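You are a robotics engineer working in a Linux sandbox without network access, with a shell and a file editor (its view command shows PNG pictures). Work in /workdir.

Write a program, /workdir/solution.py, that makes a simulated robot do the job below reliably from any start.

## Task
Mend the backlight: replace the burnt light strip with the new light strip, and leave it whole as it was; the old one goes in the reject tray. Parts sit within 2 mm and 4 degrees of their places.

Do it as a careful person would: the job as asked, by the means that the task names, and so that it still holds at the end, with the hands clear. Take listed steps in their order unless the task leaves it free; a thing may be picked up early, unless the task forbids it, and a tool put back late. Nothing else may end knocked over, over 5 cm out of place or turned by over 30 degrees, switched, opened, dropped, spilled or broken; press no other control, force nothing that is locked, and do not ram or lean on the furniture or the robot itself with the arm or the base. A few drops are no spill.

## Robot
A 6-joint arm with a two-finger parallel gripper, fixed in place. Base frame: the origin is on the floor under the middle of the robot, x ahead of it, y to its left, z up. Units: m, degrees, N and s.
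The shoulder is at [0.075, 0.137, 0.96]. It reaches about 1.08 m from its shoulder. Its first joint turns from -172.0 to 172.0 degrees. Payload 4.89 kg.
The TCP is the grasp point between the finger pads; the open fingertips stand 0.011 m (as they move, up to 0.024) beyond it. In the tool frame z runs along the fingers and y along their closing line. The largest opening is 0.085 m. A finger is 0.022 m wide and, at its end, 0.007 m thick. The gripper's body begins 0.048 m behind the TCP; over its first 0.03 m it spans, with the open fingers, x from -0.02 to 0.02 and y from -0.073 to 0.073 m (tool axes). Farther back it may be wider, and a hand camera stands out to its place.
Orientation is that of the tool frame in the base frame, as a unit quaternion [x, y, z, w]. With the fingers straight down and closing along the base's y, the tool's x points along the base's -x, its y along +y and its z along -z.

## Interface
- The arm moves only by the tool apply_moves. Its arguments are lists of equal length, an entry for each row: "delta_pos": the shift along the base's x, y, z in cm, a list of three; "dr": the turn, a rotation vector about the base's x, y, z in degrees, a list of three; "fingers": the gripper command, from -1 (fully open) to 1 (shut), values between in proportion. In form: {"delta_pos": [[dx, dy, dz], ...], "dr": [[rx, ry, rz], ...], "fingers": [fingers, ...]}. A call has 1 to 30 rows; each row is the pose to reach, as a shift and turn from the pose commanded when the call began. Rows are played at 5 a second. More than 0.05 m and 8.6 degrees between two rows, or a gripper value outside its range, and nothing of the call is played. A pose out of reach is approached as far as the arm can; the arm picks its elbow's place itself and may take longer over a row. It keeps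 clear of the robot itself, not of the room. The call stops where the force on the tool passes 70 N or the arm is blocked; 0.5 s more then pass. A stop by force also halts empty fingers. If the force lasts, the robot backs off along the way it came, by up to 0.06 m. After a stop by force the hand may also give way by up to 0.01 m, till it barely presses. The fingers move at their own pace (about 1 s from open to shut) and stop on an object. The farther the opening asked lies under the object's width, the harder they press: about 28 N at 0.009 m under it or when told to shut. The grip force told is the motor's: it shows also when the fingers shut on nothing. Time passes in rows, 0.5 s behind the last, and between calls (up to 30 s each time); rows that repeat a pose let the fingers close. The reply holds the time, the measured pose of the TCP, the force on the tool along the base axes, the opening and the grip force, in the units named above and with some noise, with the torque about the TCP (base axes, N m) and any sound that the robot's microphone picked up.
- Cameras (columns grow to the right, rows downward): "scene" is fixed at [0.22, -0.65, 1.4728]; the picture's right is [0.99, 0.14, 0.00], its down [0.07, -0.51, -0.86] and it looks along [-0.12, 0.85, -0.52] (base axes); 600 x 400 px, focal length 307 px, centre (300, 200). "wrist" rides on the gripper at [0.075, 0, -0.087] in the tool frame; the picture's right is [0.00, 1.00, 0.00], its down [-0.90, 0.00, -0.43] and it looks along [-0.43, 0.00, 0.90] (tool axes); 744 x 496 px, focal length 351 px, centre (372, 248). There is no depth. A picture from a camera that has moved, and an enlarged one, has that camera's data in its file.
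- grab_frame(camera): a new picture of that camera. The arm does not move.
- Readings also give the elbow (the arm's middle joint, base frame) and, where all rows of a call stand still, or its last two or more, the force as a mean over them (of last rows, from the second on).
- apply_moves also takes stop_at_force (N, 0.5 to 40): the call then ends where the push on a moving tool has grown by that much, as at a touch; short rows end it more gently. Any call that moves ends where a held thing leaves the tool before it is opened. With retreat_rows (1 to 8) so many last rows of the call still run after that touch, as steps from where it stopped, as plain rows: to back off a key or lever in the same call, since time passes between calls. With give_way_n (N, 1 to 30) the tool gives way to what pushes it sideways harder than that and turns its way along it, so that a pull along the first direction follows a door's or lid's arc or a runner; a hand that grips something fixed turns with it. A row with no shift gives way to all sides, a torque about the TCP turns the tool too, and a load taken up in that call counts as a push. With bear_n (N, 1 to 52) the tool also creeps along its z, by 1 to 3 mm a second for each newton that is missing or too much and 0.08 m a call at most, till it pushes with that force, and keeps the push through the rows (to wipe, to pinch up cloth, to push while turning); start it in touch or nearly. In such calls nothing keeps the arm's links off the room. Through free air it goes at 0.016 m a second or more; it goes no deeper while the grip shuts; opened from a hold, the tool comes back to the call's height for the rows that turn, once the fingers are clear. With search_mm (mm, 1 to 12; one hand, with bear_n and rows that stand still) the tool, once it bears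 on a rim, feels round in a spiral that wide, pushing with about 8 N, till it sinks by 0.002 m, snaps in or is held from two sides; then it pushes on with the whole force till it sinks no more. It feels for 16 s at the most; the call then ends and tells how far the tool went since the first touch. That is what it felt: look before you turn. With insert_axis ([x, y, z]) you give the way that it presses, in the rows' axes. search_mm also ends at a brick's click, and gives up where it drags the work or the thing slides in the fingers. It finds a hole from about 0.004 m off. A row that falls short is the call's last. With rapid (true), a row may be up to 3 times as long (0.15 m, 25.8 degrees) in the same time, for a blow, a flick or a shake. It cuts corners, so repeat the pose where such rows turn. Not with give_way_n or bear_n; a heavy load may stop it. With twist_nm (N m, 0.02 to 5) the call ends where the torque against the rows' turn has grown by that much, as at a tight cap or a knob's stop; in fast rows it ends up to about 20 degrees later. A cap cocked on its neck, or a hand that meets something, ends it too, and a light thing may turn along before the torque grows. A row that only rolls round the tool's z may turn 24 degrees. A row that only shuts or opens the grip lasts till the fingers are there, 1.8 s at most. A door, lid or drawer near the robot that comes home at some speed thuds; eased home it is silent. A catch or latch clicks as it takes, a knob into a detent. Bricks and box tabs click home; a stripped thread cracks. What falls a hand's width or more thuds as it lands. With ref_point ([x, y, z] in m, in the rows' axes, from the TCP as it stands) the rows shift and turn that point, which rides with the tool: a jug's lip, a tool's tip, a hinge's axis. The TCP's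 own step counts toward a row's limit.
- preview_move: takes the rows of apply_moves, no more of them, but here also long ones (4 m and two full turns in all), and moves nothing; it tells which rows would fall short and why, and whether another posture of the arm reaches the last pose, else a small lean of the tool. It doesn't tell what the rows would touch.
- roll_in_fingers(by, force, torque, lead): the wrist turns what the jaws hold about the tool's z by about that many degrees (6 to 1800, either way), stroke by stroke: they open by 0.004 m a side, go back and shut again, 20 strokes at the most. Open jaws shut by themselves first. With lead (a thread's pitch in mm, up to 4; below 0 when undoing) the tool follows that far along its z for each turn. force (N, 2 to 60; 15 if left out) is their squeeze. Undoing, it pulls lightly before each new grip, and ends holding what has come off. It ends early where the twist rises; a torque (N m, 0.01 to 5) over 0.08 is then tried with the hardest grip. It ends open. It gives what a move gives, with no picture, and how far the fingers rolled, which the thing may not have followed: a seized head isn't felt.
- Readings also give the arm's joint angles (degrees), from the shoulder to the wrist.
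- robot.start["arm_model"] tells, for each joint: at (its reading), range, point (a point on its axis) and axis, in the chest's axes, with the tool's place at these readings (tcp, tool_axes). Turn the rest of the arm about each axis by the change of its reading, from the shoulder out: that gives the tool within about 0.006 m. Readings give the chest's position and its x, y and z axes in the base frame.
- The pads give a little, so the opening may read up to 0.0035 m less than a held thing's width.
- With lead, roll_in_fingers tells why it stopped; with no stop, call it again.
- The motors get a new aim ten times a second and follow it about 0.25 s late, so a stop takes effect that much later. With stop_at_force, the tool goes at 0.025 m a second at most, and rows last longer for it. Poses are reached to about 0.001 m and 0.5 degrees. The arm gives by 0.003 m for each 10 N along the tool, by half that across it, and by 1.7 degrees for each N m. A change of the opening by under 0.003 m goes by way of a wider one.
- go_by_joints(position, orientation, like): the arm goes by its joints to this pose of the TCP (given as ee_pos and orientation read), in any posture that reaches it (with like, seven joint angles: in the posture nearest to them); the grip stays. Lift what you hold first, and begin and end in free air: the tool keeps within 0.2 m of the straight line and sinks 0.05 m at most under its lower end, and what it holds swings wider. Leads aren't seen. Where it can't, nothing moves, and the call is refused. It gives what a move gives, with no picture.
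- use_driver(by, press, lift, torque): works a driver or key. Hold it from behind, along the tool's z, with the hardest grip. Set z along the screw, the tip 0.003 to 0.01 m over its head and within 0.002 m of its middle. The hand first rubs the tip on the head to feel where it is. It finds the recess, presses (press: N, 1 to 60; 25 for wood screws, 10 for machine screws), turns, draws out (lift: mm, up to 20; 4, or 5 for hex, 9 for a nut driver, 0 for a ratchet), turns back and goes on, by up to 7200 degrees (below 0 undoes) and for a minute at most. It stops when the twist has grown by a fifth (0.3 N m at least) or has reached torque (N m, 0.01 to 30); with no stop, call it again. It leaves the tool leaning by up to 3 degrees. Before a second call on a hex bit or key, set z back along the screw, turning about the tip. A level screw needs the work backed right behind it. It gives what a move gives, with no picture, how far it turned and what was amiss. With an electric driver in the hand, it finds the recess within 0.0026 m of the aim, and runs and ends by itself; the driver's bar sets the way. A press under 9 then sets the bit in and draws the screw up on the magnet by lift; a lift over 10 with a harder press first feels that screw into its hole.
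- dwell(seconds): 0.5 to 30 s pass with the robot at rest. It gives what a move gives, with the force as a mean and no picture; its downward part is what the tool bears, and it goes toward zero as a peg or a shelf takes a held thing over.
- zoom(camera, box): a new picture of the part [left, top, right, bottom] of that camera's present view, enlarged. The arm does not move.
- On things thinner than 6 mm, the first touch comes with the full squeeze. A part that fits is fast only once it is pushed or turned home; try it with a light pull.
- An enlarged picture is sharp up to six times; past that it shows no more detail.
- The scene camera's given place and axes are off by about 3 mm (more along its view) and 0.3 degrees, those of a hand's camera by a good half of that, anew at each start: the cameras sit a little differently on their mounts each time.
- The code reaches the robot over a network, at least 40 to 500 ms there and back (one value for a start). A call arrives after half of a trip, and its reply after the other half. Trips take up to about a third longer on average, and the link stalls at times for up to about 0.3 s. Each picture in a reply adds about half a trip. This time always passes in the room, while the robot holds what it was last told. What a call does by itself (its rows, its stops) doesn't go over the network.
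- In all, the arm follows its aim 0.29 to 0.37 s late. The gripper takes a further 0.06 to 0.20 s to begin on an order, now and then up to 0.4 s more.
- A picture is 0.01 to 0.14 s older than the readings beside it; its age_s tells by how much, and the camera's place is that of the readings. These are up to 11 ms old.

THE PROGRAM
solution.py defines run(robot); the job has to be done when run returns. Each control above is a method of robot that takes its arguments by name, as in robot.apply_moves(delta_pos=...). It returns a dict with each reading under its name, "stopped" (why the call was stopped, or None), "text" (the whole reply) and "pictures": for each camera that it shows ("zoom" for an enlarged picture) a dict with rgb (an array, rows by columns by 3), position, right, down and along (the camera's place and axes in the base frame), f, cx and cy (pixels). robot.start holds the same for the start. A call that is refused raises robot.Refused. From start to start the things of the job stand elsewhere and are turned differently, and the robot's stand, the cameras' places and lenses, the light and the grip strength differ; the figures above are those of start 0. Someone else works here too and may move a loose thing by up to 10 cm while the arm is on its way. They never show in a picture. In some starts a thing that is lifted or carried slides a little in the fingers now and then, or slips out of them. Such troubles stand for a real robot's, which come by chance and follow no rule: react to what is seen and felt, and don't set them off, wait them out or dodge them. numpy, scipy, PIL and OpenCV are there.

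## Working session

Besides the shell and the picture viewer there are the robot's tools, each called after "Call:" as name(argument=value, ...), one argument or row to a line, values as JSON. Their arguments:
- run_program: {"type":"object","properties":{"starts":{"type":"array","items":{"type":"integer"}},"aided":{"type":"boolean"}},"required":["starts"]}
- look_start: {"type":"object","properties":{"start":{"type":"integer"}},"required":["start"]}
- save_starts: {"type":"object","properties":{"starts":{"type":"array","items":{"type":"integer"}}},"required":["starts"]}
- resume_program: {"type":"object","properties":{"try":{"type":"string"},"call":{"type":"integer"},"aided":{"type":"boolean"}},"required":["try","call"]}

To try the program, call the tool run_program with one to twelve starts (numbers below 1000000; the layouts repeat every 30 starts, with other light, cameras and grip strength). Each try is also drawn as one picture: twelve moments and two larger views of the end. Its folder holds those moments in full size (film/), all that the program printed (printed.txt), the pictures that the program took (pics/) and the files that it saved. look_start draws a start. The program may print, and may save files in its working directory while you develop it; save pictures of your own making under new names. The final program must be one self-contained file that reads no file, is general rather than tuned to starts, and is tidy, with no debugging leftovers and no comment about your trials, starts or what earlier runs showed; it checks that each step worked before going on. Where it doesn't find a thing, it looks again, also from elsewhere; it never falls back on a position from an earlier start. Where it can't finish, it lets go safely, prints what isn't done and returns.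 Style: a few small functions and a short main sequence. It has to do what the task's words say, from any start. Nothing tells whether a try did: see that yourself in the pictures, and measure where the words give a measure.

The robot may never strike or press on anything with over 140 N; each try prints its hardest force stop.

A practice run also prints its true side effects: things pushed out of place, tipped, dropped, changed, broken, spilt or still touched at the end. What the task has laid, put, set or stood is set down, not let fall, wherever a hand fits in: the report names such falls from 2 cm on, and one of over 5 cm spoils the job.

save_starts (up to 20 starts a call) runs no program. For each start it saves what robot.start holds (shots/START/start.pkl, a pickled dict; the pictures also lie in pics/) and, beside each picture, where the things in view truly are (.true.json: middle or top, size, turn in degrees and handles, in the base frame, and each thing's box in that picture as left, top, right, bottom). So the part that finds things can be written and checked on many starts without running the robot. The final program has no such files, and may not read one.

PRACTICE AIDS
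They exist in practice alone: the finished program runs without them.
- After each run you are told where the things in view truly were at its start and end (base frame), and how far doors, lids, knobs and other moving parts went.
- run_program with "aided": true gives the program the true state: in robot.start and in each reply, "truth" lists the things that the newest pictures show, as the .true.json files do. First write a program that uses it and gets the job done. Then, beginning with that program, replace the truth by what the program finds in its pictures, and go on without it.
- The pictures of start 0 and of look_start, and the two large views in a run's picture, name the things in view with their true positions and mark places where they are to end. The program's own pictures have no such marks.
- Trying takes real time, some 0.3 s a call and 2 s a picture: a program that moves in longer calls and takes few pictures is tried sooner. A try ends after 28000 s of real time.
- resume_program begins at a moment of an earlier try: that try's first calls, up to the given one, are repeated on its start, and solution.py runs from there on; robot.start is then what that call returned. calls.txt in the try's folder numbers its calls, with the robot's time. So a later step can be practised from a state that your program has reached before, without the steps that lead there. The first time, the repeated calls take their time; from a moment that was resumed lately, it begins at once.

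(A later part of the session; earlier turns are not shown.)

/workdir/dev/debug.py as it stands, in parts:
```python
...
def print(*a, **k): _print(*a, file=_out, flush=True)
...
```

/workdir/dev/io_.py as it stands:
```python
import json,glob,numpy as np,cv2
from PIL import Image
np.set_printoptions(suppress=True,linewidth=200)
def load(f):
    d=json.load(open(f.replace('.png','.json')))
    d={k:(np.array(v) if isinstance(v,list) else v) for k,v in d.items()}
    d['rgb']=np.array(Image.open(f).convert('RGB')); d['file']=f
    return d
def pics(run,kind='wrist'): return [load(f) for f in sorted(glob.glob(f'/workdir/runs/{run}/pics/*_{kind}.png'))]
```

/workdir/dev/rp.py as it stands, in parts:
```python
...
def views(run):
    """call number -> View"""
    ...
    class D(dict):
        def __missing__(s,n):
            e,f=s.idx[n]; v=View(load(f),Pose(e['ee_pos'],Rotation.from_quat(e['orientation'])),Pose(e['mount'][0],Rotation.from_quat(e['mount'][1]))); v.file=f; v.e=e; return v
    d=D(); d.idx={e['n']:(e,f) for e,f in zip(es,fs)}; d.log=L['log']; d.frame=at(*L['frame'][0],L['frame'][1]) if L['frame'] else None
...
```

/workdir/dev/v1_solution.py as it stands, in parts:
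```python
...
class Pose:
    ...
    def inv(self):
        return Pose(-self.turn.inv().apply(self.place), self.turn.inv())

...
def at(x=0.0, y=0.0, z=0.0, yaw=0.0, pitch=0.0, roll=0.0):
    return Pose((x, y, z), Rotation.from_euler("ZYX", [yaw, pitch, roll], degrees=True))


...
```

```bash
cd /workdir && cut -c1-150 runs/025_start114/dbg.txt | head -22; cat > /workdir/dev/lg.py <<'E'
exec(open('/workdir/dev/rp.py').read())
V=views(sys.argv[1]); F=V.frame
for rng in sys.argv[2:]:
    a,b=map(int,rng.split('-'))
    for e in V.log:
        if a<=e['n']<=b and e['name'][0]=='a':
            nx=V.log[min(V.log.index(e)+1,len(V.log)-1)]
            print(e['n'],e['time_s'],np.round(F.inv()(e['ee_pos'])*1e3,1).tolist(),'aim',np.round(F.inv()(nx['aim'])*1e3,1).tolist(),np.round((F.inv()*Pose(e['ee_pos'],Rotation.from_quat(e['orientation']))*at(roll=180)).turn.as_euler('ZYX',degrees=True),1).tolist(),e['force'],e['width'],e['heard'] or '',(e['stopped'] or '')[8:30])
E
python3 dev/lg.py 025_start114 82-100
```

```text
panel (519.7,378.4,776.2)h134.9t0.0 mount (75.1,-1.4,-88.3) (90.03,0.09,-25.46)
#3-14 measure_panel (0.0,0.0,0.0)h0.0t0.0  TRUE bac(-0.5,0.0,-7.2)h0t0
#14-17 follow_panel (-0.3,0.1,0.0)h-0.1t0.0  TRUE bac(-0.5,0.0,-7.2)h0t0
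#20-24 measure_strip (0.6,-0.5,-0.1)h-0.3t0.3  TRUE new(255.5,0.3,-19.2)h90t0 bur(-0.5,0.0,2.8)h0t0
#24-29 measure_pin (82.6,0.0,0.3)h-0.1t0.3  TRUE sup(82.9,0.1,6.8)h0t0 sup(-82.5,-0.0,6.8)h0t0
  #35 59s (82.8,0.1,38.5) F (0.8,0.3,-1.2) w 0.0088 pop 
#39-44 measure_pin (82.3,0.4,5.0)h-0.1t1.3  TRUE sup(82.9,0.1,11.8)h0t1 sup(-82.5,-0.0,6.8)h0t0
#44-50 measure_pin (-82.4,0.1,0.5)h-0.1t0.1  TRUE sup(82.9,0.1,11.8)h0t1 sup(-82.5,-0.0,6.8)h0t0
  #56 95s (-82.2,0.4,38.8) F (0.2,0.5,0.0) w 0.0089 pop 
#60-65 measure_pin (-82.6,0.0,4.6)h-0.1t1.0  TRUE sup(82.9,0.1,11.8)h0t1 sup(-82.5,-0.0,10.8)h0t0
  #77 134s (-135.6,72.1,32.6) F (0.0,0.0,0.7) w 0.0159   the force on 
#17-80 take_out_burnt_strip  
#80-83 follow_panel (0.1,0.3,0.0)h0.0t0.0  TRUE bac(-0.5,0.0,-7.2)h0t0
#86-90 measure_strip (-135.5,71.0,12.8)h44.5t0.5  TRUE new(255.5,0.3,-19.2)h90t0 bur(-135.6,71.3,16.8)h45t0
#83-90 take_out_burnt_strip True 
#90-93 follow_panel (-0.1,0.1,0.0)h-0.1t0.0  TRUE bac(-0.5,0.0,-7.2)h0t0
#96-100 measure_strip (255.0,0.3,-22.1)h90.1t0.1  TRUE new(255.5,0.3,-19.2)h90t0 bur(-135.6,71.3,16.8)h45t0
#110-110 held_strip was (0.1,0.0,17.6) is (0.2,-0.1,17.6) (-0.1,0.0,-0.9) TRUE [('(0.9,0.1,15.1)', 0)]
  #111 197s (0.4,0.2,19.6) F (0.5,-0.5,-0.5) w 0.0161   the force on 
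#93-114 lay_in_new_strip  
#114-117 follow_panel (0.1,0.1,0.0)h-0.0t0.0  TRUE bac(-0.5,0.0,-7.2)h0t0
#120-124 measure_strip (0.4,0.3,0.1)h0.0t0.2  TRUE new(0.2,0.8,2.8)h0t0 bur(-135.6,71.3,16.8)h45t0
82 144.4 [1.0, -19.8, 132.4] aim [-0.3, -19.9, 133.0] [90.0, -0.3, 0.0] [0.7, -0.2, 0.3] 0.0851  
84 146.1 [-0.1, -19.7, 211.9] aim [-0.3, -19.9, 213.0] [89.8, -0.1, -0.0] [-0.6, 1.2, 0.5] 0.0851  
85 148.2 [0.6, 71.2, 213.2] aim [0.0, 70.3, 213.0] [90.0, 0.0, -0.1] [0.5, 0.0, 0.2] 0.0851  
87 153.3 [-113.0, 52.3, 113.1] aim [-115.5, 52.1, 114.7] [134.2, 0.1, -0.1] [-0.3, 0.1, -0.2] 0.0851  
89 157.3 [-154.5, 52.4, 116.1] aim [-155.2, 52.0, 115.9] [44.6, 0.1, -0.2] [-0.2, 0.5, 0.4] 0.0851  
91 158.6 [-153.6, 52.1, 133.3] aim [-155.2, 52.0, 133.0] [44.6, 0.1, -0.2] [0.7, 0.4, 0.5] 0.0851  
92 161.0 [0.3, -19.1, 135.3] aim [0.1, -19.7, 133.0] [89.7, -0.0, 0.1] [0.1, -0.3, 0.3] 0.0851  
94 162.7 [-0.3, -17.9, 213.3] aim [0.1, -19.7, 213.0] [89.7, -0.0, 0.1] [-0.4, -0.7, 0.6] 0.0851  
95 164.5 [0.3, 72.7, 214.4] aim [0.0, 70.1, 213.0] [89.7, 0.1, 0.0] [-0.3, 0.9, 0.0] 0.0851  
97 168.6 [283.6, 0.5, 81.0] aim [282.3, -0.2, 81.1] [179.7, -0.1, -0.1] [-0.1, 0.2, -0.1] 0.0851  
99 172.5 [255.5, -27.1, 81.1] aim [254.8, -27.3, 81.2] [90.2, -0.2, -0.2] [-0.4, -1.0, -1.0] 0.0851  
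```

```bash
cd /workdir && cat build.sh && cat dev/core.py
```

```text
#!/bin/bash
cd /workdir; cat dev/core.py dev/job.py "$@" > solution.py; python3 -c "import solution"
"""Replaces the burnt light strip of a backlight panel.

The two support pins cannot stand by themselves, so they are only unsnapped and
ride out in the burnt strip, which waits across a corner of the panel until the
new strip is in and the pins have been moved over.
"""
import contextlib
import functools
import itertools

import cv2
import numpy as np
from scipy import ndimage
from scipy.optimize import least_squares, minimize
from scipy.spatial.transform import Rotation

UP = np.array([0.0, 0.0, 1.0])
BENCH_GUESS = 0.74

# A strip's frame lies in the middle of its top face, x towards its plug.
# The panel's frame is that of its middle strip; a pin's lies under its flange.
OUTER_ROWS = (-0.06, 0.06)
LENSES = np.array([-0.11, -0.055, 0.0, 0.055, 0.11])
HOLES = (0.0825, -0.0825)
PLUG = np.array([0.129, 0.0, 0.005])
DOT_Z, DARK_LENS_Z = 0.0076, 0.0025
RIM_Z, FLOOR_Z, BENCH_Z = 0.012, -0.008, -0.036
STRIP_WIDTH, STRIP_THICKNESS, PIN_WIDTH, PIN_STEM = 0.016, 0.002, 0.009, 0.0067
PIN_PROFILE = (((0.0015, 0.0044), (0.0122, 0.0044), (0.020, 0.0011)),
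               ((0.0, 0.00685), (0.0015, 0.00685)),
               ((-0.007, 0.001), (-0.0055, 0.002), (0.0, 0.002)))
TRAY_SIZE, TRAY_RIM, TRAY_FLOOR = (0.31, 0.095), 0.026, 0.004

FINGERTIP, FULL_OPENING = 0.0242, 0.085
STRIP_GRIP, PIN_GRIP = FINGERTIP - 0.0065, FINGERTIP + 0.003
STRIP_HOLDS = (0.0, 0.028, -0.028, 0.055, -0.055)
STRIP_CARRY_Z, PIN_CARRY_Z, TRAVEL_Z = 0.049, 0.062, 0.08
PARKING = (-0.136, 0.071, RIM_Z + STRIP_THICKNESS, 45)
SEARCH_PLACES = ((0, 0.07, 90), (0, 0, 0), (0.25, 0, 0), (-0.2, 0, 0), (0, -0.04, 90), (0.25, 0.05, 90), (-0.28, 0.05, 90))
TRIES = 6

# How far x, y, z, yaw, pitch and roll of a guess at the panel may be off.
ROUGH, ON_BENCH, NUDGED = (0.02, 0.02, 0.02, 5, 0, 0), (0.02, 0.02, 0, 5, 0, 0), (0.003, 0.003, 0, 0.5, 0, 0)


class Trouble(Exception):
    """A step did not work out; a new look may lead to another try."""


# ---------------------------------------------------------------- geometry

class Pose:
    def __init__(self, place=(0, 0, 0), turn=Rotation.identity()):
        self.place, self.turn = np.array(place, float), turn

    def __call__(self, points):
        return self.place + np.asarray(points, float) @ self.turn.as_matrix().T

    def __mul__(self, other):
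        return Pose(self(other.place), self.turn * other.turn)

    def inv(self):
        return Pose(-self.turn.inv().apply(self.place), self.turn.inv())

    def raised(self, height):
        return Pose(self.place + height * UP, self.turn)

    def way_to(self, other):
        """The shift and the rotation vector, in degrees, that lead to the other pose."""
        return np.array([other.place - self.place, (other.turn * self.turn.inv()).as_rotvec(degrees=True)])

    def moved(self, way):
        return Pose(self.place + way[0], Rotation.from_rotvec(way[1], degrees=True) * self.turn)

    @property
    def heading(self):
        return bearing(self.turn.apply([1, 0, 0]))

    @property
    def tilt(self):
        return np.degrees(np.arccos(np.clip(self.turn.apply(UP)[2], -1, 1)))


def at(x=0.0, y=0.0, z=0.0, yaw=0.0, pitch=0.0, roll=0.0):
    return Pose((x, y, z), Rotation.from_euler("ZYX", [yaw, pitch, roll], degrees=True))


def bearing(vector):
    return np.degrees(np.arctan2(vector[1], vector[0]))


def length(vectors):
    return np.linalg.norm(vectors, axis=-1)


def sits_at(thing, seat, metres, degrees):
    return bool((length(seat.way_to(thing)) < (metres, degrees)).all())


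def wrist_twist(tool):
    """About the last joint's angle: 0 with the hand camera towards the robot."""
    return (bearing(tool.place) - 8 - tool.heading) % 360 - 180


def lens_points(rows=(0.0,), height=DOT_Z):
    return np.array([[x, y, height] for y in rows for x in LENSES])


# ---------------------------------------------------------------- pictures

class View:
    """A picture with the pose of its camera."""

    def __init__(self, picture, tool, mount):
        self.tool, self.camera = tool, tool * mount
        self.rgb = picture["rgb"].astype(np.float32) / 255
        soft = blur(self.rgb, 1.2) + 0.03
        self.grey, self.blueness = soft.mean(2), np.log(soft[..., 2] / soft[..., 0])
        self.darkness = blur(0.1 / (self.rgb.mean(2) + 0.15), 1.2)
        self.focal, self.centre = picture["f"], np.array([picture["cx"], picture["cy"]]) - 0.5

    def project(self, points):
        local = (points - self.camera.place) @ self.camera.turn.as_matrix()
        return self.centre + self.focal * local[..., :2] / np.maximum(local[..., 2:], 1e-3)

    def on_level(self, pixels, z):
        flat = (np.reshape(pixels, (-1, 2)) - self.centre) / self.focal
        rays = np.c_[flat, np.ones(len(flat))] @ self.camera.turn.as_matrix().T
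        return self.camera.place + rays * (z - self.camera.place[2]) / np.minimum(rays[:, 2:], -1e-3)

    def plan(self, middle, half, pitch):
        """The picture redrawn from above on the level of `middle`, and each cell's place."""
        steps = np.arange(-half, half, pitch)
        cells = middle + np.stack([*np.meshgrid(steps, steps), np.zeros((len(steps),) * 2)], -1)
        pixels = self.project(cells).astype(np.float32)
        seen = cv2.remap(np.ones(self.rgb.shape[:2], np.uint8), pixels, None, cv2.INTER_NEAREST)
        return cv2.remap(self.rgb, pixels, None, cv2.INTER_LINEAR, borderMode=cv2.BORDER_REPLICATE), cells, seen


def camera_pose(picture):
    return Pose(picture["position"], Rotation.from_matrix(np.transpose([picture[k] for k in ("right", "down", "along")])))


def blur(image, sigma):
    return cv2.GaussianBlur(image, (0, 0), sigma)


def sample(image, pixels):
    rows_first = np.moveaxis(np.atleast_2d(pixels), -1, 0)[::-1]
    return ndimage.map_coordinates(image, rows_first, order=1, mode="nearest").reshape(np.shape(pixels)[:-1])


def coloured(rgb, hue, spread, saturation):
    h, s, v = cv2.split(cv2.cvtColor(blur(rgb, 0.8), cv2.COLOR_RGB2HSV))
    return ((abs((h - hue + 180) % 360 - 180) < spread) & (s > saturation) & (v > 0.12)).astype(np.uint8)


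def orange(rgb):
    return coloured(rgb, 23, 10, 0.66)


def red(rgb):
    return coloured(rgb, 0, 11, 0.52)


def lens_marks(view, middle, half, dark=False):
    """Pixels that look like the yellow dot of a sound lens, or like a burnt lens."""
    pitch, sigma, radius, least = (0.001, 4.5, 12, 0.3) if dark else (0.0005, 2.0, 9, 0.05)
    rgb, cells, seen = view.plan(middle, half, pitch)
    value = np.maximum(rgb[..., 0], rgb[..., 2]) + 0.05
    signal = blur(-np.log(value) if dark else (rgb[..., 1] - rgb[..., 2]) / value, 1.4)
    peak = blur(signal, sigma) - blur(signal, 1.5 * sigma)
    i, j = np.nonzero((peak == cv2.dilate(peak, np.ones((9, 9)))) & (peak > least / 10) & (dark | (value > 0.2))
                      & (cv2.erode(seen, np.ones((2 * radius + 1,) * 2), borderValue=0) > 0))
    ring = [signal[i + round(radius * np.sin(a)), j + round(radius * np.cos(a))] for a in np.arange(16) * np.pi / 8]
    stands_out = signal[i, j] - np.sort(ring, 0)[-4 if dark else -1] > least
    i, j = i[stands_out], j[stands_out]
    shift = [(a - b) / (2 * (a + b - 2 * peak[i, j]) - 1e-9)
             for a, b in ((peak[i, j - 1], peak[i, j + 1]), (peak[i - 1, j], peak[i + 1, j]))]
    return view.project(cells[i, j] + pitch * np.c_[shift[0], shift[1], np.zeros(len(i))])


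def pair_up(view, points, marks, reach):
    """Which points have a mark within `reach` metres, and those marks."""
    if not len(marks):
        return np.zeros(len(points), bool), marks
    gaps = length(view.project(points)[:, None] - marks) * length(points - view.camera.place)[:, None] / view.focal
    found = gaps.min(1) < reach
    return found, marks[gaps.argmin(1)[found]]


def fit(pose, sightings, slack):
    """Moves `pose` so that its points meet their pixels; `slack` says how far each of its six figures may be off.

    A sighting is (view, points, pixels) or, for an outline, (view, points, pixels, normals).
    """
    def misses(change):
        moved, parts = pose * at(*change * slack), []
        for view, points, pixels, *normals in sightings:
            gaps = view.project(moved(points)) - pixels
            parts.append((gaps * normals[0]).sum(1) if normals else gaps.ravel() / 0.4)
        return np.concatenate(parts)

    def costs(change):
        gaps = misses(change)
        return np.r_[gaps / (1 + gaps ** 2 / 4) ** 0.25, change]
    best = least_squares(costs, np.zeros(6), xtol=1e-5, ftol=1e-5).x
    return pose * at(*best * slack), abs(misses(best))


def spot_panel(view, z):
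    """Rough poses of the panel at that height, known by its three orange sockets in a row."""
    _, _, stats, middles = cv2.connectedComponentsWithStats(cv2.dilate(orange(view.rgb), np.ones((3, 3))))
    sockets = view.on_level(middles[1:][stats[1:, cv2.CC_STAT_AREA] > 30], z + PLUG[2])
    for left, right in itertools.permutations(sockets, 2):
        middle = (left + right) / 2
        if abs(length(left - right) - 0.12) < 0.02 and length(sockets - middle).min() < 0.012:
            yield at(*middle, yaw=bearing(left - right) - 90) * at(*-PLUG)


def calibrate(panel, mount, sightings):
    """The panel's pose and the camera's true place on the hand, from views in several directions."""
    def unpack(x):
        return panel * at(*x[:3] / 1000, x[3]), mount * at(*x[4:7] / 1000, *x[7:] / 5)

    def misses(x):
        moved, shifted = unpack(x)
        for view, _, _ in sightings:
            view.camera = view.tool * shifted
        return np.concatenate([(view.project(moved(points)) - pixels).ravel() / 0.3
                               for view, points, pixels in sightings] + [x[4:] / 2])
    best = least_squares(misses, np.zeros(10), loss="soft_l1")
    if np.median(abs(best.fun)) > 1.5:
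        raise Trouble("the views of the panel do not agree")
    return unpack(best.x)


def strip_marks(view, middle, half, burnt):
    return lens_marks(view, middle, half), lens_marks(view, middle, half, True) if burnt else np.zeros((0, 2))


def strip_sighting(view, strip, marks, reach):
    """The strip's lenses among the (sound, burnt) marks."""
    sound, sound_pixels = pair_up(view, strip(lens_points()), marks[0], reach)
    rest = lens_points(height=DARK_LENS_Z)[~sound]
    burnt, burnt_pixels = pair_up(view, strip(rest), marks[1], reach)
    return view, np.r_[lens_points()[sound], rest[burnt]], np.r_[sound_pixels, burnt_pixels]


def shows_strip(view, strip, burnt):
    """Whether an even board with a plug is seen there, and dark lenses if and only if it is burnt."""
    board = view.project(strip([[x, y, 0] for x in (-0.037, -0.027, -0.018, 0.018, 0.027, 0.037) for y in (-0.003, 0.003)]))
    shades = np.sort(sample(view.grey, board))
    lenses = np.median([sample(view.grey, view.project(strip(lens_points(height=0.005) + [x, y, 0])))
                        for x in (-0.002, 0.002) for y in (-0.002, 0.002)], 0)
    plug = np.median(sample(view.blueness, board)) - sample(view.blueness, view.project(strip(PLUG)))
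    return plug > 0.4 and shades[2] > 0.7 * shades[6] and burnt == (sum(lenses < 0.53 * shades[6]) > 1)


def spot_strips(view, middle, half, burnt):
    """Poses of the burnt or the sound strips in view, best first: rows of evenly spaced lenses."""
    marks, strips = strip_marks(view, middle, half, burnt), []
    places = view.on_level(np.concatenate(marks), middle[2])
    for (a, b), (first, last) in itertools.product(itertools.permutations(places, 2), ((4, 0), (4, 1), (3, 0))):
        scale = (LENSES[first] - LENSES[last]) / max(length(a - b), 1e-3)
        if 0.85 < scale < 1.18 and sum(length(np.linspace(a, b, first - last + 1)[:, None] - places).min(1) < 0.01) > 3:
            lens = at(*view.camera.place + (a - view.camera.place) * scale, yaw=bearing(a - b))
            guess = lens * at(-LENSES[first], 0, -DOT_Z)
            sighting = strip_sighting(view, guess, marks, 0.01)
            strip, misses = fit(guess, [sighting], [0.05, 0.05, 0.05, 10, 5, 0])
            if len(sighting[1]) > 3 and misses.mean() < 3 and strip.tilt < 25 and shows_strip(view, strip, burnt):
                strips.append((misses.mean() - len(misses), strip))
    return [strip for _, strip in sorted(strips, key=lambda s: s[0])]


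def spot_tray(view, middle):
    """The pose of the largest red patch, and whether it is the whole tray."""
    rgb, cells, seen = view.plan(middle, 0.5, 0.002)
    patch = ndimage.binary_fill_holes(cv2.morphologyEx(red(rgb) & seen, cv2.MORPH_CLOSE, np.ones((3, 3))))
    patch = cv2.morphologyEx(patch.astype(np.uint8), cv2.MORPH_OPEN, cv2.getStructuringElement(cv2.MORPH_ELLIPSE, (17, 17)))
    outlines, _ = cv2.findContours(patch, cv2.RETR_EXTERNAL, cv2.CHAIN_APPROX_SIMPLE)
    if not outlines:
        return None, False
    (column, row), sides, angle = cv2.minAreaRect(max(outlines, key=cv2.contourArea))
    tray = at(*cells[round(row), round(column)], yaw=angle + 90 * (sides[0] < sides[1]))
    return tray, abs(np.sort(sides)[::-1] * 0.002 - TRAY_SIZE).max() < 0.012


PIN_PARTS = [np.array([[r * np.cos(a), r * np.sin(a), z] for z, r in part for a in np.arange(24) * np.pi / 12])
             for part in PIN_PROFILE]


def pin_outline(view, pin, parts):
    """The points of a pin in that pose that make its outline, and the outward normals in the picture."""
    corners = [part[cv2.convexHull(view.project(pin(part)).astype(np.float32), returnPoints=False)[:, 0]]
               for part in parts]
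    hulls = [view.project(pin(points)) for points in corners]
    sides = [np.roll(hull, -1, 0) - hull for hull in hulls]
    outward = [side[:, ::-1] * [1, -1] / (length(side)[:, None] + 1e-9) for side in sides]
    points, normals = [], []
    for k, count in zip(range(len(parts)), (70, 56, 28)):
        ends = np.cumsum(length(sides[k]))
        way = (np.arange(count) + 0.5) / count * ends[-1]
        i = np.searchsorted(ends, way)
        share = ((ends[i] - way) / length(sides[k][i]))[:, None]
        spots = corners[k][i] * share + np.roll(corners[k], -1, 0)[i] * (1 - share)
        free = np.all([(view.project(pin(spots)) @ outward[m].T - (hulls[m] * outward[m]).sum(1)).max(1) > 0
                       for m in range(len(parts)) if m != k], 0)
        points.append(spots[free])
        normals.append(outward[k][i][free])
    return np.concatenate(points), np.concatenate(normals)


def pin_sighting(view, pin, reach, held):
    """Where the pin ends, within `reach` metres of its expected outline. It is bluish, and dark between the pads."""
    points, normals = pin_outline(view, pin, (PIN_PARTS[0], PIN_PARTS[1][24:]) if held else PIN_PARTS)
    signal = view.darkness if held else view.blueness
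    if held:
        between_pads = abs(view.tool.inv()(pin(points))[:, 1]) < 0.003
        points, normals = points[between_pads], normals[between_pads]
    steps = np.linspace(-1, 1, 61) * reach * view.focal / length(pin.place - view.camera.place)
    pixels = view.project(pin(points))[:, None] + steps[:, None] * normals[:, None]
    drop = sample(signal, pixels - 2 * normals[:, None]) - sample(signal, pixels + 2 * normals[:, None])
    best = (np.sqrt(np.maximum(drop, 0)) * (1 - 0.4 * np.linspace(-1, 1, 61) ** 2)).argmax(1)
    edge = np.arange(len(best)), best
    clear = drop[edge] > 0.03
    return (view, points[clear], pixels[edge][clear], normals[clear]), len(points)


def fit_pin(views, pin, slack, held=False):
    """The pin's pose near a guess, and the share of its outline that the pictures bear out."""
    guess = pin
    for reach in (0.004, 0.003, 0.002, 0.001, 0.0005):
        sightings, counts = zip(*[pin_sighting(view, pin, reach, held) for view in views])
        pin, misses = fit(guess, sightings, slack)
    return pin, np.sum(misses < 4) / max(sum(counts), 1)


def fit_panel(view, panel, least, slack=ROUGH):
    """The panel's pose near a guess, from at least so many lenses of its outer strips, and that sighting."""
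    points, marks = lens_points(OUTER_ROWS), lens_marks(view, panel([0, 0, DOT_Z]), 0.16)
    for reach in (0.02, 0.002):
        found, pixels = pair_up(view, panel(points), marks, reach)
        if found.sum() < least:
            raise Trouble("the panel is not where it was expected")
        panel, _ = fit(panel, [(view, points[found], pixels)], slack)
    return panel, (view, points[found], pixels)
```

```bash
cd /workdir && cat dev/job.py
```

```text
# ---------------------------------------------------------------- the hand

class Hand:
    """The gripper and its camera."""

    def __init__(self, robot):
        self.robot, self.reply = robot, robot.start
        self.aim, self.opening, self.safe_z, self.taken_at = self.pose, FULL_OPENING, self.pose.place[2], None
        self.mount = self.pose.inv() * camera_pose(robot.start["pictures"]["wrist"])

    @property
    def pose(self):
        return Pose(self.reply["ee_pos"], Rotation.from_quat(self.reply["orientation"]))

    def call(self, control, **arguments):
        try:
            return getattr(self.robot, control)(**arguments)
        except self.robot.Refused as refusal:
            raise Trouble(f"{control} was refused: {refusal}")

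    def look(self, middle=None, span=None):
        """A picture, enlarged to show `span` metres around `middle` if these are given."""
        if middle is None:
            return View(self.call("grab_frame", camera="wrist")["pictures"]["wrist"], self.pose, self.mount)
        whole = View(self.robot.start["pictures"]["wrist"], self.pose, self.mount)
        size = np.array(whole.rgb.shape[1::-1])
        box = size * np.clip(span * whole.focal / length(middle - whole.camera.place) / size[1], 1 / 6, 1)
        corner = np.clip(whole.project(middle) - box / 2, 0, size - box).astype(int)
        reply = self.call("zoom", camera="wrist", box=[int(v) for v in np.r_[corner, corner + box]])
        return View(reply["pictures"]["zoom"], self.pose, self.mount)

    def move(self, goal, pace=0.03, touch=None, rest=2):
        """Goes straight to `goal` at `pace` metres a row, or till it feels `touch` newtons. Tells whether it got there."""
        start, way = self.aim, self.aim.way_to(goal)
        rows = max(1, int(np.ceil(max(length(way[0]) / pace, length(way[1]) / min(8, 500 * pace)))))
        shares = np.minimum(np.arange(1, min(rows + rest, 30) + 1) / rows, 1)
        self.reply = self.call(
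            "apply_moves", delta_pos=np.outer(shares, 100 * way[0]).tolist(), dr=np.outer(shares, way[1]).tolist(),
            fingers=[1 - 2 * self.opening / FULL_OPENING] * len(shares), **({"stop_at_force": touch} if touch else {}))
        stopped, self.aim = self.reply["stopped"], start.moved(shares[-1] * way)
        if stopped:
            whole, done = (np.r_[shift, spin / 500] for shift, spin in (way, start.way_to(self.pose)))
            self.aim = start.moved(np.clip(done @ whole / (whole @ whole + 1e-12), 0, shares[-1]) * way)
            if "as was asked" in stopped:
                return False
        if stopped or "out of reach" in self.reply["text"]:
            self.aim = self.pose
            raise Trouble(f"a move was {stopped or 'out of reach'}")
        if rest and self.opening == FULL_OPENING and not sits_at(self.pose, self.aim, 0.004, 1.2):
            self.aim = self.pose
        return rows + rest <= 30 or self.move(goal, pace, touch, rest)

    def travel(self, goal, z=None, pace=0.03):
        """Goes over to `goal` no lower than `z`, turning the way that the wrist can."""
        z = max(self.safe_z if z is None else z, goal.place[2])
        if self.aim.place[2] < z - 0.003:
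            self.move(self.aim.raised(z - self.aim.place[2]), pace, rest=0)
        twist = wrist_twist(goal) - wrist_twist(self.aim)
        if abs(twist) > 130:
            self.move(self.aim.moved([0 * UP, -twist / 2 * UP]), pace, rest=0)
        if goal.place[2] < z - 0.003:
            self.move(goal.raised(z - goal.place[2]), pace, rest=0)
        self.move(goal, pace)

    def lower(self, goal):
        """Comes down to `goal`, at last slowly, or onto what is in the way. Tells how far short it stopped."""
        if self.move(goal.raised(0.006), 0.005, 2.5, rest=0) and self.move(goal, 0.001, 2.5):
            return 0.0
        return self.pose.place[2] - goal.place[2]

    def settle(self, goal):
        """Comes down to `goal` again and again till the sticky joints leave the tool right over it."""
        for _ in range(6):
            self.move(goal.raised(0.004), 0.002, rest=0)
            self.move(goal, 0.001)
            self.aim.place += 0.4 * (self.pose.place - self.aim.place)
            if length((self.pose.place - goal.place)[:2]) < 0.0005:
                break

    def set_fingers(self, opening):
        self.opening = opening
        self.move(self.aim, rest=5)

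    def grip(self, goals, width):
        """Grips at the first of the goals where the fingers find room, and gives that goal."""
        self.opening = width + 0.011
        for goal in goals:
            self.travel(goal.raised(0.03), None if length((goal.place - self.aim.place)[:2]) > 0.01 else 0)
            self.set_fingers(self.opening)
            short = self.lower(goal)
            if short < 0.0055:
                if short:
                    self.move(self.aim.raised(0.0005), 0.001)
                self.set_fingers(0.0)
                self.taken_at = self.pose
                self.check_grip(width)
                return goal
        raise Trouble("the fingers find no room")

    def check_grip(self, width):
        if abs(self.reply["width"] - width) > 0.003:
            raise Trouble("the part is not in the fingers as it should be")

    def let_go(self):
        self.taken_at = None
        self.set_fingers(max(self.reply["width"], PIN_WIDTH) + 0.011)
        self.move(self.aim.raised(0.012), 0.003, rest=0)
        self.move(self.aim.raised(max(0.0, self.safe_z - self.aim.place[2])), 0.015)

    def empty(self):
        """Puts what the fingers still hold back where they took it."""
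        if self.taken_at is not None:
            if self.reply["width"] > 0.003:
                if length((self.taken_at.place - self.aim.place)[:2]) > 0.003:
                    self.travel(self.taken_at.raised(0.02), pace=0.015)
                self.move(self.taken_at, 0.002, 2.5)
            self.let_go()


def above(thing, height, back=0.0):
    """The tool pointing down over a thing, the camera towards the thing's x."""
    return at(*thing.place, yaw=thing.heading) * at(-back, 0, height, roll=180)


def handy(thing, limit=130):
    """The thing's frame, turned half round where the wrist could not follow it."""
    return thing * at(yaw=180 * (abs(wrist_twist(thing)) > limit))


def hover(hand, thing, height, lean=0):
    """Brings the camera to that height, with the thing in the part of its view that the fingers leave free."""
    hand.opening = FULL_OPENING
    stand = at(*thing.place, yaw=handy(thing, 110).heading, roll=lean)
    hand.travel(stand * at(0.25 * height - 0.075, 0, height - 0.087, roll=180))


def survey(hand, thing, height, lean=0):
    hover(hand, thing, height, lean)
    return hand.look()


# ---------------------------------------------------------------- finding things

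def places_around(panel, *first):
    """Where to aim the camera in a search: the places given, then the panel and the bench around it."""
    return [*first, *(panel * at(x, y, yaw=yaw) for x, y, yaw in SEARCH_PLACES)]


def find_panel(hand):
    start = hand.aim.raised(max(0, BENCH_GUESS + 0.35 - hand.aim.place[2]))
    for swing, turn in itertools.product((0, -25, 25), (0, 45, -45, 90)):
        with contextlib.suppress(Trouble):
            hand.move(at(yaw=swing) * start * at(yaw=-turn, pitch=-15))
        for guess in spot_panel(hand.look(), BENCH_GUESS - BENCH_Z):
            with contextlib.suppress(Trouble):
                return measure_panel(hand, fit_panel(hand.look(guess.place, 0.3), guess, 5)[0])
    raise Trouble("the panel was not found")


def measure_panel(hand, panel):
    hand.safe_z, sightings = panel.place[2] + TRAVEL_Z, []
    for x, yaw, lean in ((0, 90, 25), (0.05, 180, 0), (0, 90, -25), (-0.07, 0, 0), (0.07, 0, 0)):
        panel, sighting = fit_panel(survey(hand, panel * at(x, yaw=yaw), 0.22 if lean else 0.18, lean), panel, 3)
        sightings.append(sighting)
    panel, hand.mount = calibrate(panel, hand.mount, sightings)
    return panel


def follow_panel(hand, panel):
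    """Where the panel lies now: it is loose on the bench."""
    for place in places_around(panel, panel * at(yaw=90)):
        view = survey(hand, place, 0.22)
        for guess in spot_panel(view, panel.place[2]):
            with contextlib.suppress(Trouble):
                found, _ = fit_panel(view, guess, 4, ON_BENCH)
                if length(found.place - place.place) > 0.02:
                    found, _ = fit_panel(survey(hand, found * at(yaw=90), 0.22), found, 4, ON_BENCH)
                return found
    raise Trouble("the panel was not found again")


def measure_strip(hand, strip, burnt):
    """The strip's exact pose, from across it and from along it."""
    sightings = []
    for yaw, least in ((90, 4), (0, 2)):
        view = survey(hand, strip * at(yaw=yaw), 0.19)
        sighting = strip_sighting(view, strip, strip_marks(view, strip([0, 0, DOT_Z]), 0.14, burnt), 0.012)
        if len(sighting[1]) < least:
            raise Trouble("the strip is not where it was expected")
        sightings.append(sighting)
        strip, misses = fit(strip, sightings, [0.02, 0.02, 0.02, 10, 5, 0])
    if np.median(misses) > 2.5 or not shows_strip(sightings[0][0], strip, burnt):
        raise Trouble("the views of the strip do not agree")
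    return strip


def find_strip(hand, panel, burnt, *first):
    for place in places_around(panel, *first):
        for strip in spot_strips(survey(hand, place, 0.3), place.place, 0.32, burnt):
            if not any(sits_at(strip, panel * at(0, row), 0.012, 6) for row in OUTER_ROWS):
                with contextlib.suppress(Trouble):
                    return measure_strip(hand, strip, burnt)
                break
    raise Trouble(f"the {'burnt' if burnt else 'new'} strip was not found")


def find_tray(hand, panel):
    """The middle of the reject tray's floor."""
    for place in places_around(panel, panel * at(-0.3)):
        for _ in range(3):
            tray, whole = spot_tray(survey(hand, place, 0.3), np.r_[place.place[:2], panel.place[2] + BENCH_Z + TRAY_RIM])
            if tray is None:
                break
            if whole and length((tray.place - place.place)[:2]) < 0.08:
                return tray.raised(TRAY_FLOOR - TRAY_RIM)
            place = tray * at(yaw=90)
    raise Trouble("the reject tray was not found")


def measure_pin(hand, pin):
    """The pose of an upright pin near a guess, seen from right above and at a slant; None if there is none."""
    hand.opening, views = 0.03, []
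    for back in (0.075, 0.0):
        hand.travel(above(pin, 0.055, back), z=None if back else 0)
        views.append(hand.look(pin([0, 0, 0.008]), 0.04))
    pin, share = fit_pin(views, pin, [0.003, 0.003, 0.005, 0, 10, 10])
    return pin if share > 0.6 else None


def held_strip(view, held):
    """Where the new strip really sits in the fingers."""
    strip = view.tool * held
    sighting = strip_sighting(view, strip, strip_marks(view, strip([0, 0, DOT_Z]), 0.14, False), 0.015)
    return view.tool.inv() * fit(strip, [sighting], [0.003, 0.0005, 0.002, 2, 2, 5])[0]


def held_pin(hand, held, slack):
    """Where the pin really sits in the fingers."""
    pin = hand.pose * held
    pin, share = fit_pin([hand.look(pin([0, 0, 0.008]), 0.03)], pin, slack, True)
    return hand.pose.inv() * pin if share > 0.6 else held


# ---------------------------------------------------------------- handling things

def carry_strip(hand, panel, strip, goal):
    """Picks the strip up and holds it over the goal. Gives its pose in the fingers."""
    tool = hand.grip([handy(strip) * at(x, 0, STRIP_GRIP, roll=180) for x in STRIP_HOLDS], STRIP_WIDTH)
    held = Pose(hand.pose.inv()(strip.place) * [1, 0, 1], (tool.inv() * strip).turn)
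    if not hand.move(hand.aim.raised(0.012), 0.002, 6, rest=0):
        raise Trouble("the strip is held fast")
    z, over = panel.place[2] + STRIP_CARRY_Z, goal * held.inv()
    hand.move(above(hand.aim, max(0.0, z - hand.aim.place[2])), 0.008, rest=0)
    hand.travel(over.raised(z - over.place[2]), z, 0.015)
    hand.check_grip(STRIP_WIDTH)
    return held


def lay_strip(hand, held, goal):
    hand.lower((goal * held.inv()).raised(-0.005))
    hand.let_go()


def unsnap_pin(hand, seat):
    """Pulls a pin out of its catch and leaves it standing loose in its hole."""
    for _ in range(3):
        pin = measure_pin(hand, seat.raised(0.0025))
        if pin is None or pin.place[2] - seat.place[2] > 0.003:
            return
        hand.grip([above(pin, PIN_GRIP)], PIN_WIDTH)
        gripped = hand.aim
        hand.move(gripped.raised(0.011), 0.001)
        hand.move(gripped.raised(0.003), 0.001)
        hand.let_go()
    raise Trouble("a pin does not come loose")


def carry_pin(hand, panel, pin, goal):
    """Picks the pin up and holds it over the goal. Gives its pose in the fingers."""
    hand.grip([above(pin, PIN_GRIP)], PIN_WIDTH)
    held = at(*hand.pose.inv()(pin.place) * [1, 0, 1], roll=180)
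    hand.move(hand.aim.raised(0.014), 0.001, rest=0)
    hand.travel(above(goal, PIN_CARRY_Z), panel.place[2] + PIN_CARRY_Z, 0.015)
    hand.check_grip(PIN_WIDTH)
    return held


def press_pin(hand, held, seat):
    """Feels for the hole with the held pin and presses it home."""
    slack = [0, 0, 0.003, 0, 10, 0]
    for x, y in ((0, 0), (0, 0), (1, 0), (-1, 0), (0, 1), (0, -1), (2, 0), (-2, 0)):
        hand.move((seat * held.inv()).raised(0.017), 0.005)
        held = held_pin(hand, held, slack)
        goal = seat * at(x * 0.0012, y * 0.0012) * held.inv()
        hand.settle(goal.raised(0.0105))
        hand.move(goal.raised(-0.006), 0.001, 2)
        touch = hand.pose.place[2]
        hand.move(goal.raised(-0.007), 0.001, 13)
        if "snap" in hand.reply.get("heard", "") or touch - hand.pose.place[2] > 0.0035:
            return hand.let_go()
        held.place[2], slack = touch - seat.place[2] - PIN_STEM, [0.003, 0, 0, 0, 10, 0]
    raise Trouble("a pin does not go into its hole")


# ---------------------------------------------------------------- the job
# Each step looks first: it returns True if its work is done, and else does it.

def take_out_burnt_strip(hand, panel):
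    strip, parking = find_strip(hand, panel, True), panel * at(*PARKING)
    if sits_at(strip, parking, 0.008, 4):
        return True
    if sits_at(strip, panel, 0.006, 4):
        for hole in HOLES:
            unsnap_pin(hand, panel * at(hole))
    lay_strip(hand, carry_strip(hand, panel, strip, parking), parking)


def lay_in_new_strip(hand, panel):
    strip = find_strip(hand, panel, False)
    if sits_at(strip, panel, 0.0014, 0.7):
        return True
    held = carry_strip(hand, panel, strip, panel)
    view = hand.look()
    lay_strip(hand, held_strip(view, held), fit_panel(view, panel, 3, NUDGED)[0])


def fasten(hole, hand, panel):
    pin = measure_pin(hand, panel * at(hole, 0, 0.001))
    if pin and sits_at(pin, panel * at(hole), 0.0016, 3):
        return True
    pin = pin or measure_pin(hand, find_strip(hand, panel, True) * at(hole))
    if not pin:
        raise Trouble("a pin is missing")
    held = carry_pin(hand, panel, pin, panel * at(hole))
    press_pin(hand, held, fit_panel(hand.look(), panel, 3, NUDGED)[0] * at(hole))


def discard_burnt_strip(hand, panel):
    tray = handy(find_tray(hand, panel), 90).raised(STRIP_THICKNESS)
    strip = find_strip(hand, panel, True, tray * at(yaw=90))
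    if (abs(tray.inv()(strip(lens_points(height=0)))) < (0.13, 0.035, 0.008)).all():
        return True
    lay_strip(hand, carry_strip(hand, panel, handy(strip), tray), tray)


def achieve(step, hand, panel):
    """Repeats a step till it is seen to be done. Gives the panel's newest pose."""
    for _ in range(TRIES):
        try:
            hand.empty()
            panel = follow_panel(hand, panel)
            if step(hand, panel):
                return panel
        except Trouble as trouble:
            print(f"Looking again: {trouble}.")
    raise Trouble(f"no success in {TRIES} tries")


def run(robot):
    hand = Hand(robot)
    steps = {"take the burnt strip out": take_out_burnt_strip,
             "lay the new strip in": lay_in_new_strip,
             "press the first pin in": functools.partial(fasten, HOLES[0]),
             "press the second pin in": functools.partial(fasten, HOLES[1]),
             "put the burnt strip in the reject tray": discard_burnt_strip}
    try:
        panel = find_panel(hand)
        for name in list(steps):
            panel = achieve(steps[name], hand, panel)
            del steps[name]
        hover(hand, panel * at(-0.08, yaw=90), 0.3)
        print("The backlight is mended.")
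    except Trouble as trouble:
        with contextlib.suppress(Trouble):
            hand.empty()
        print(f"Stopped: {trouble}. Not done: {'; '.join(steps)}.")
```

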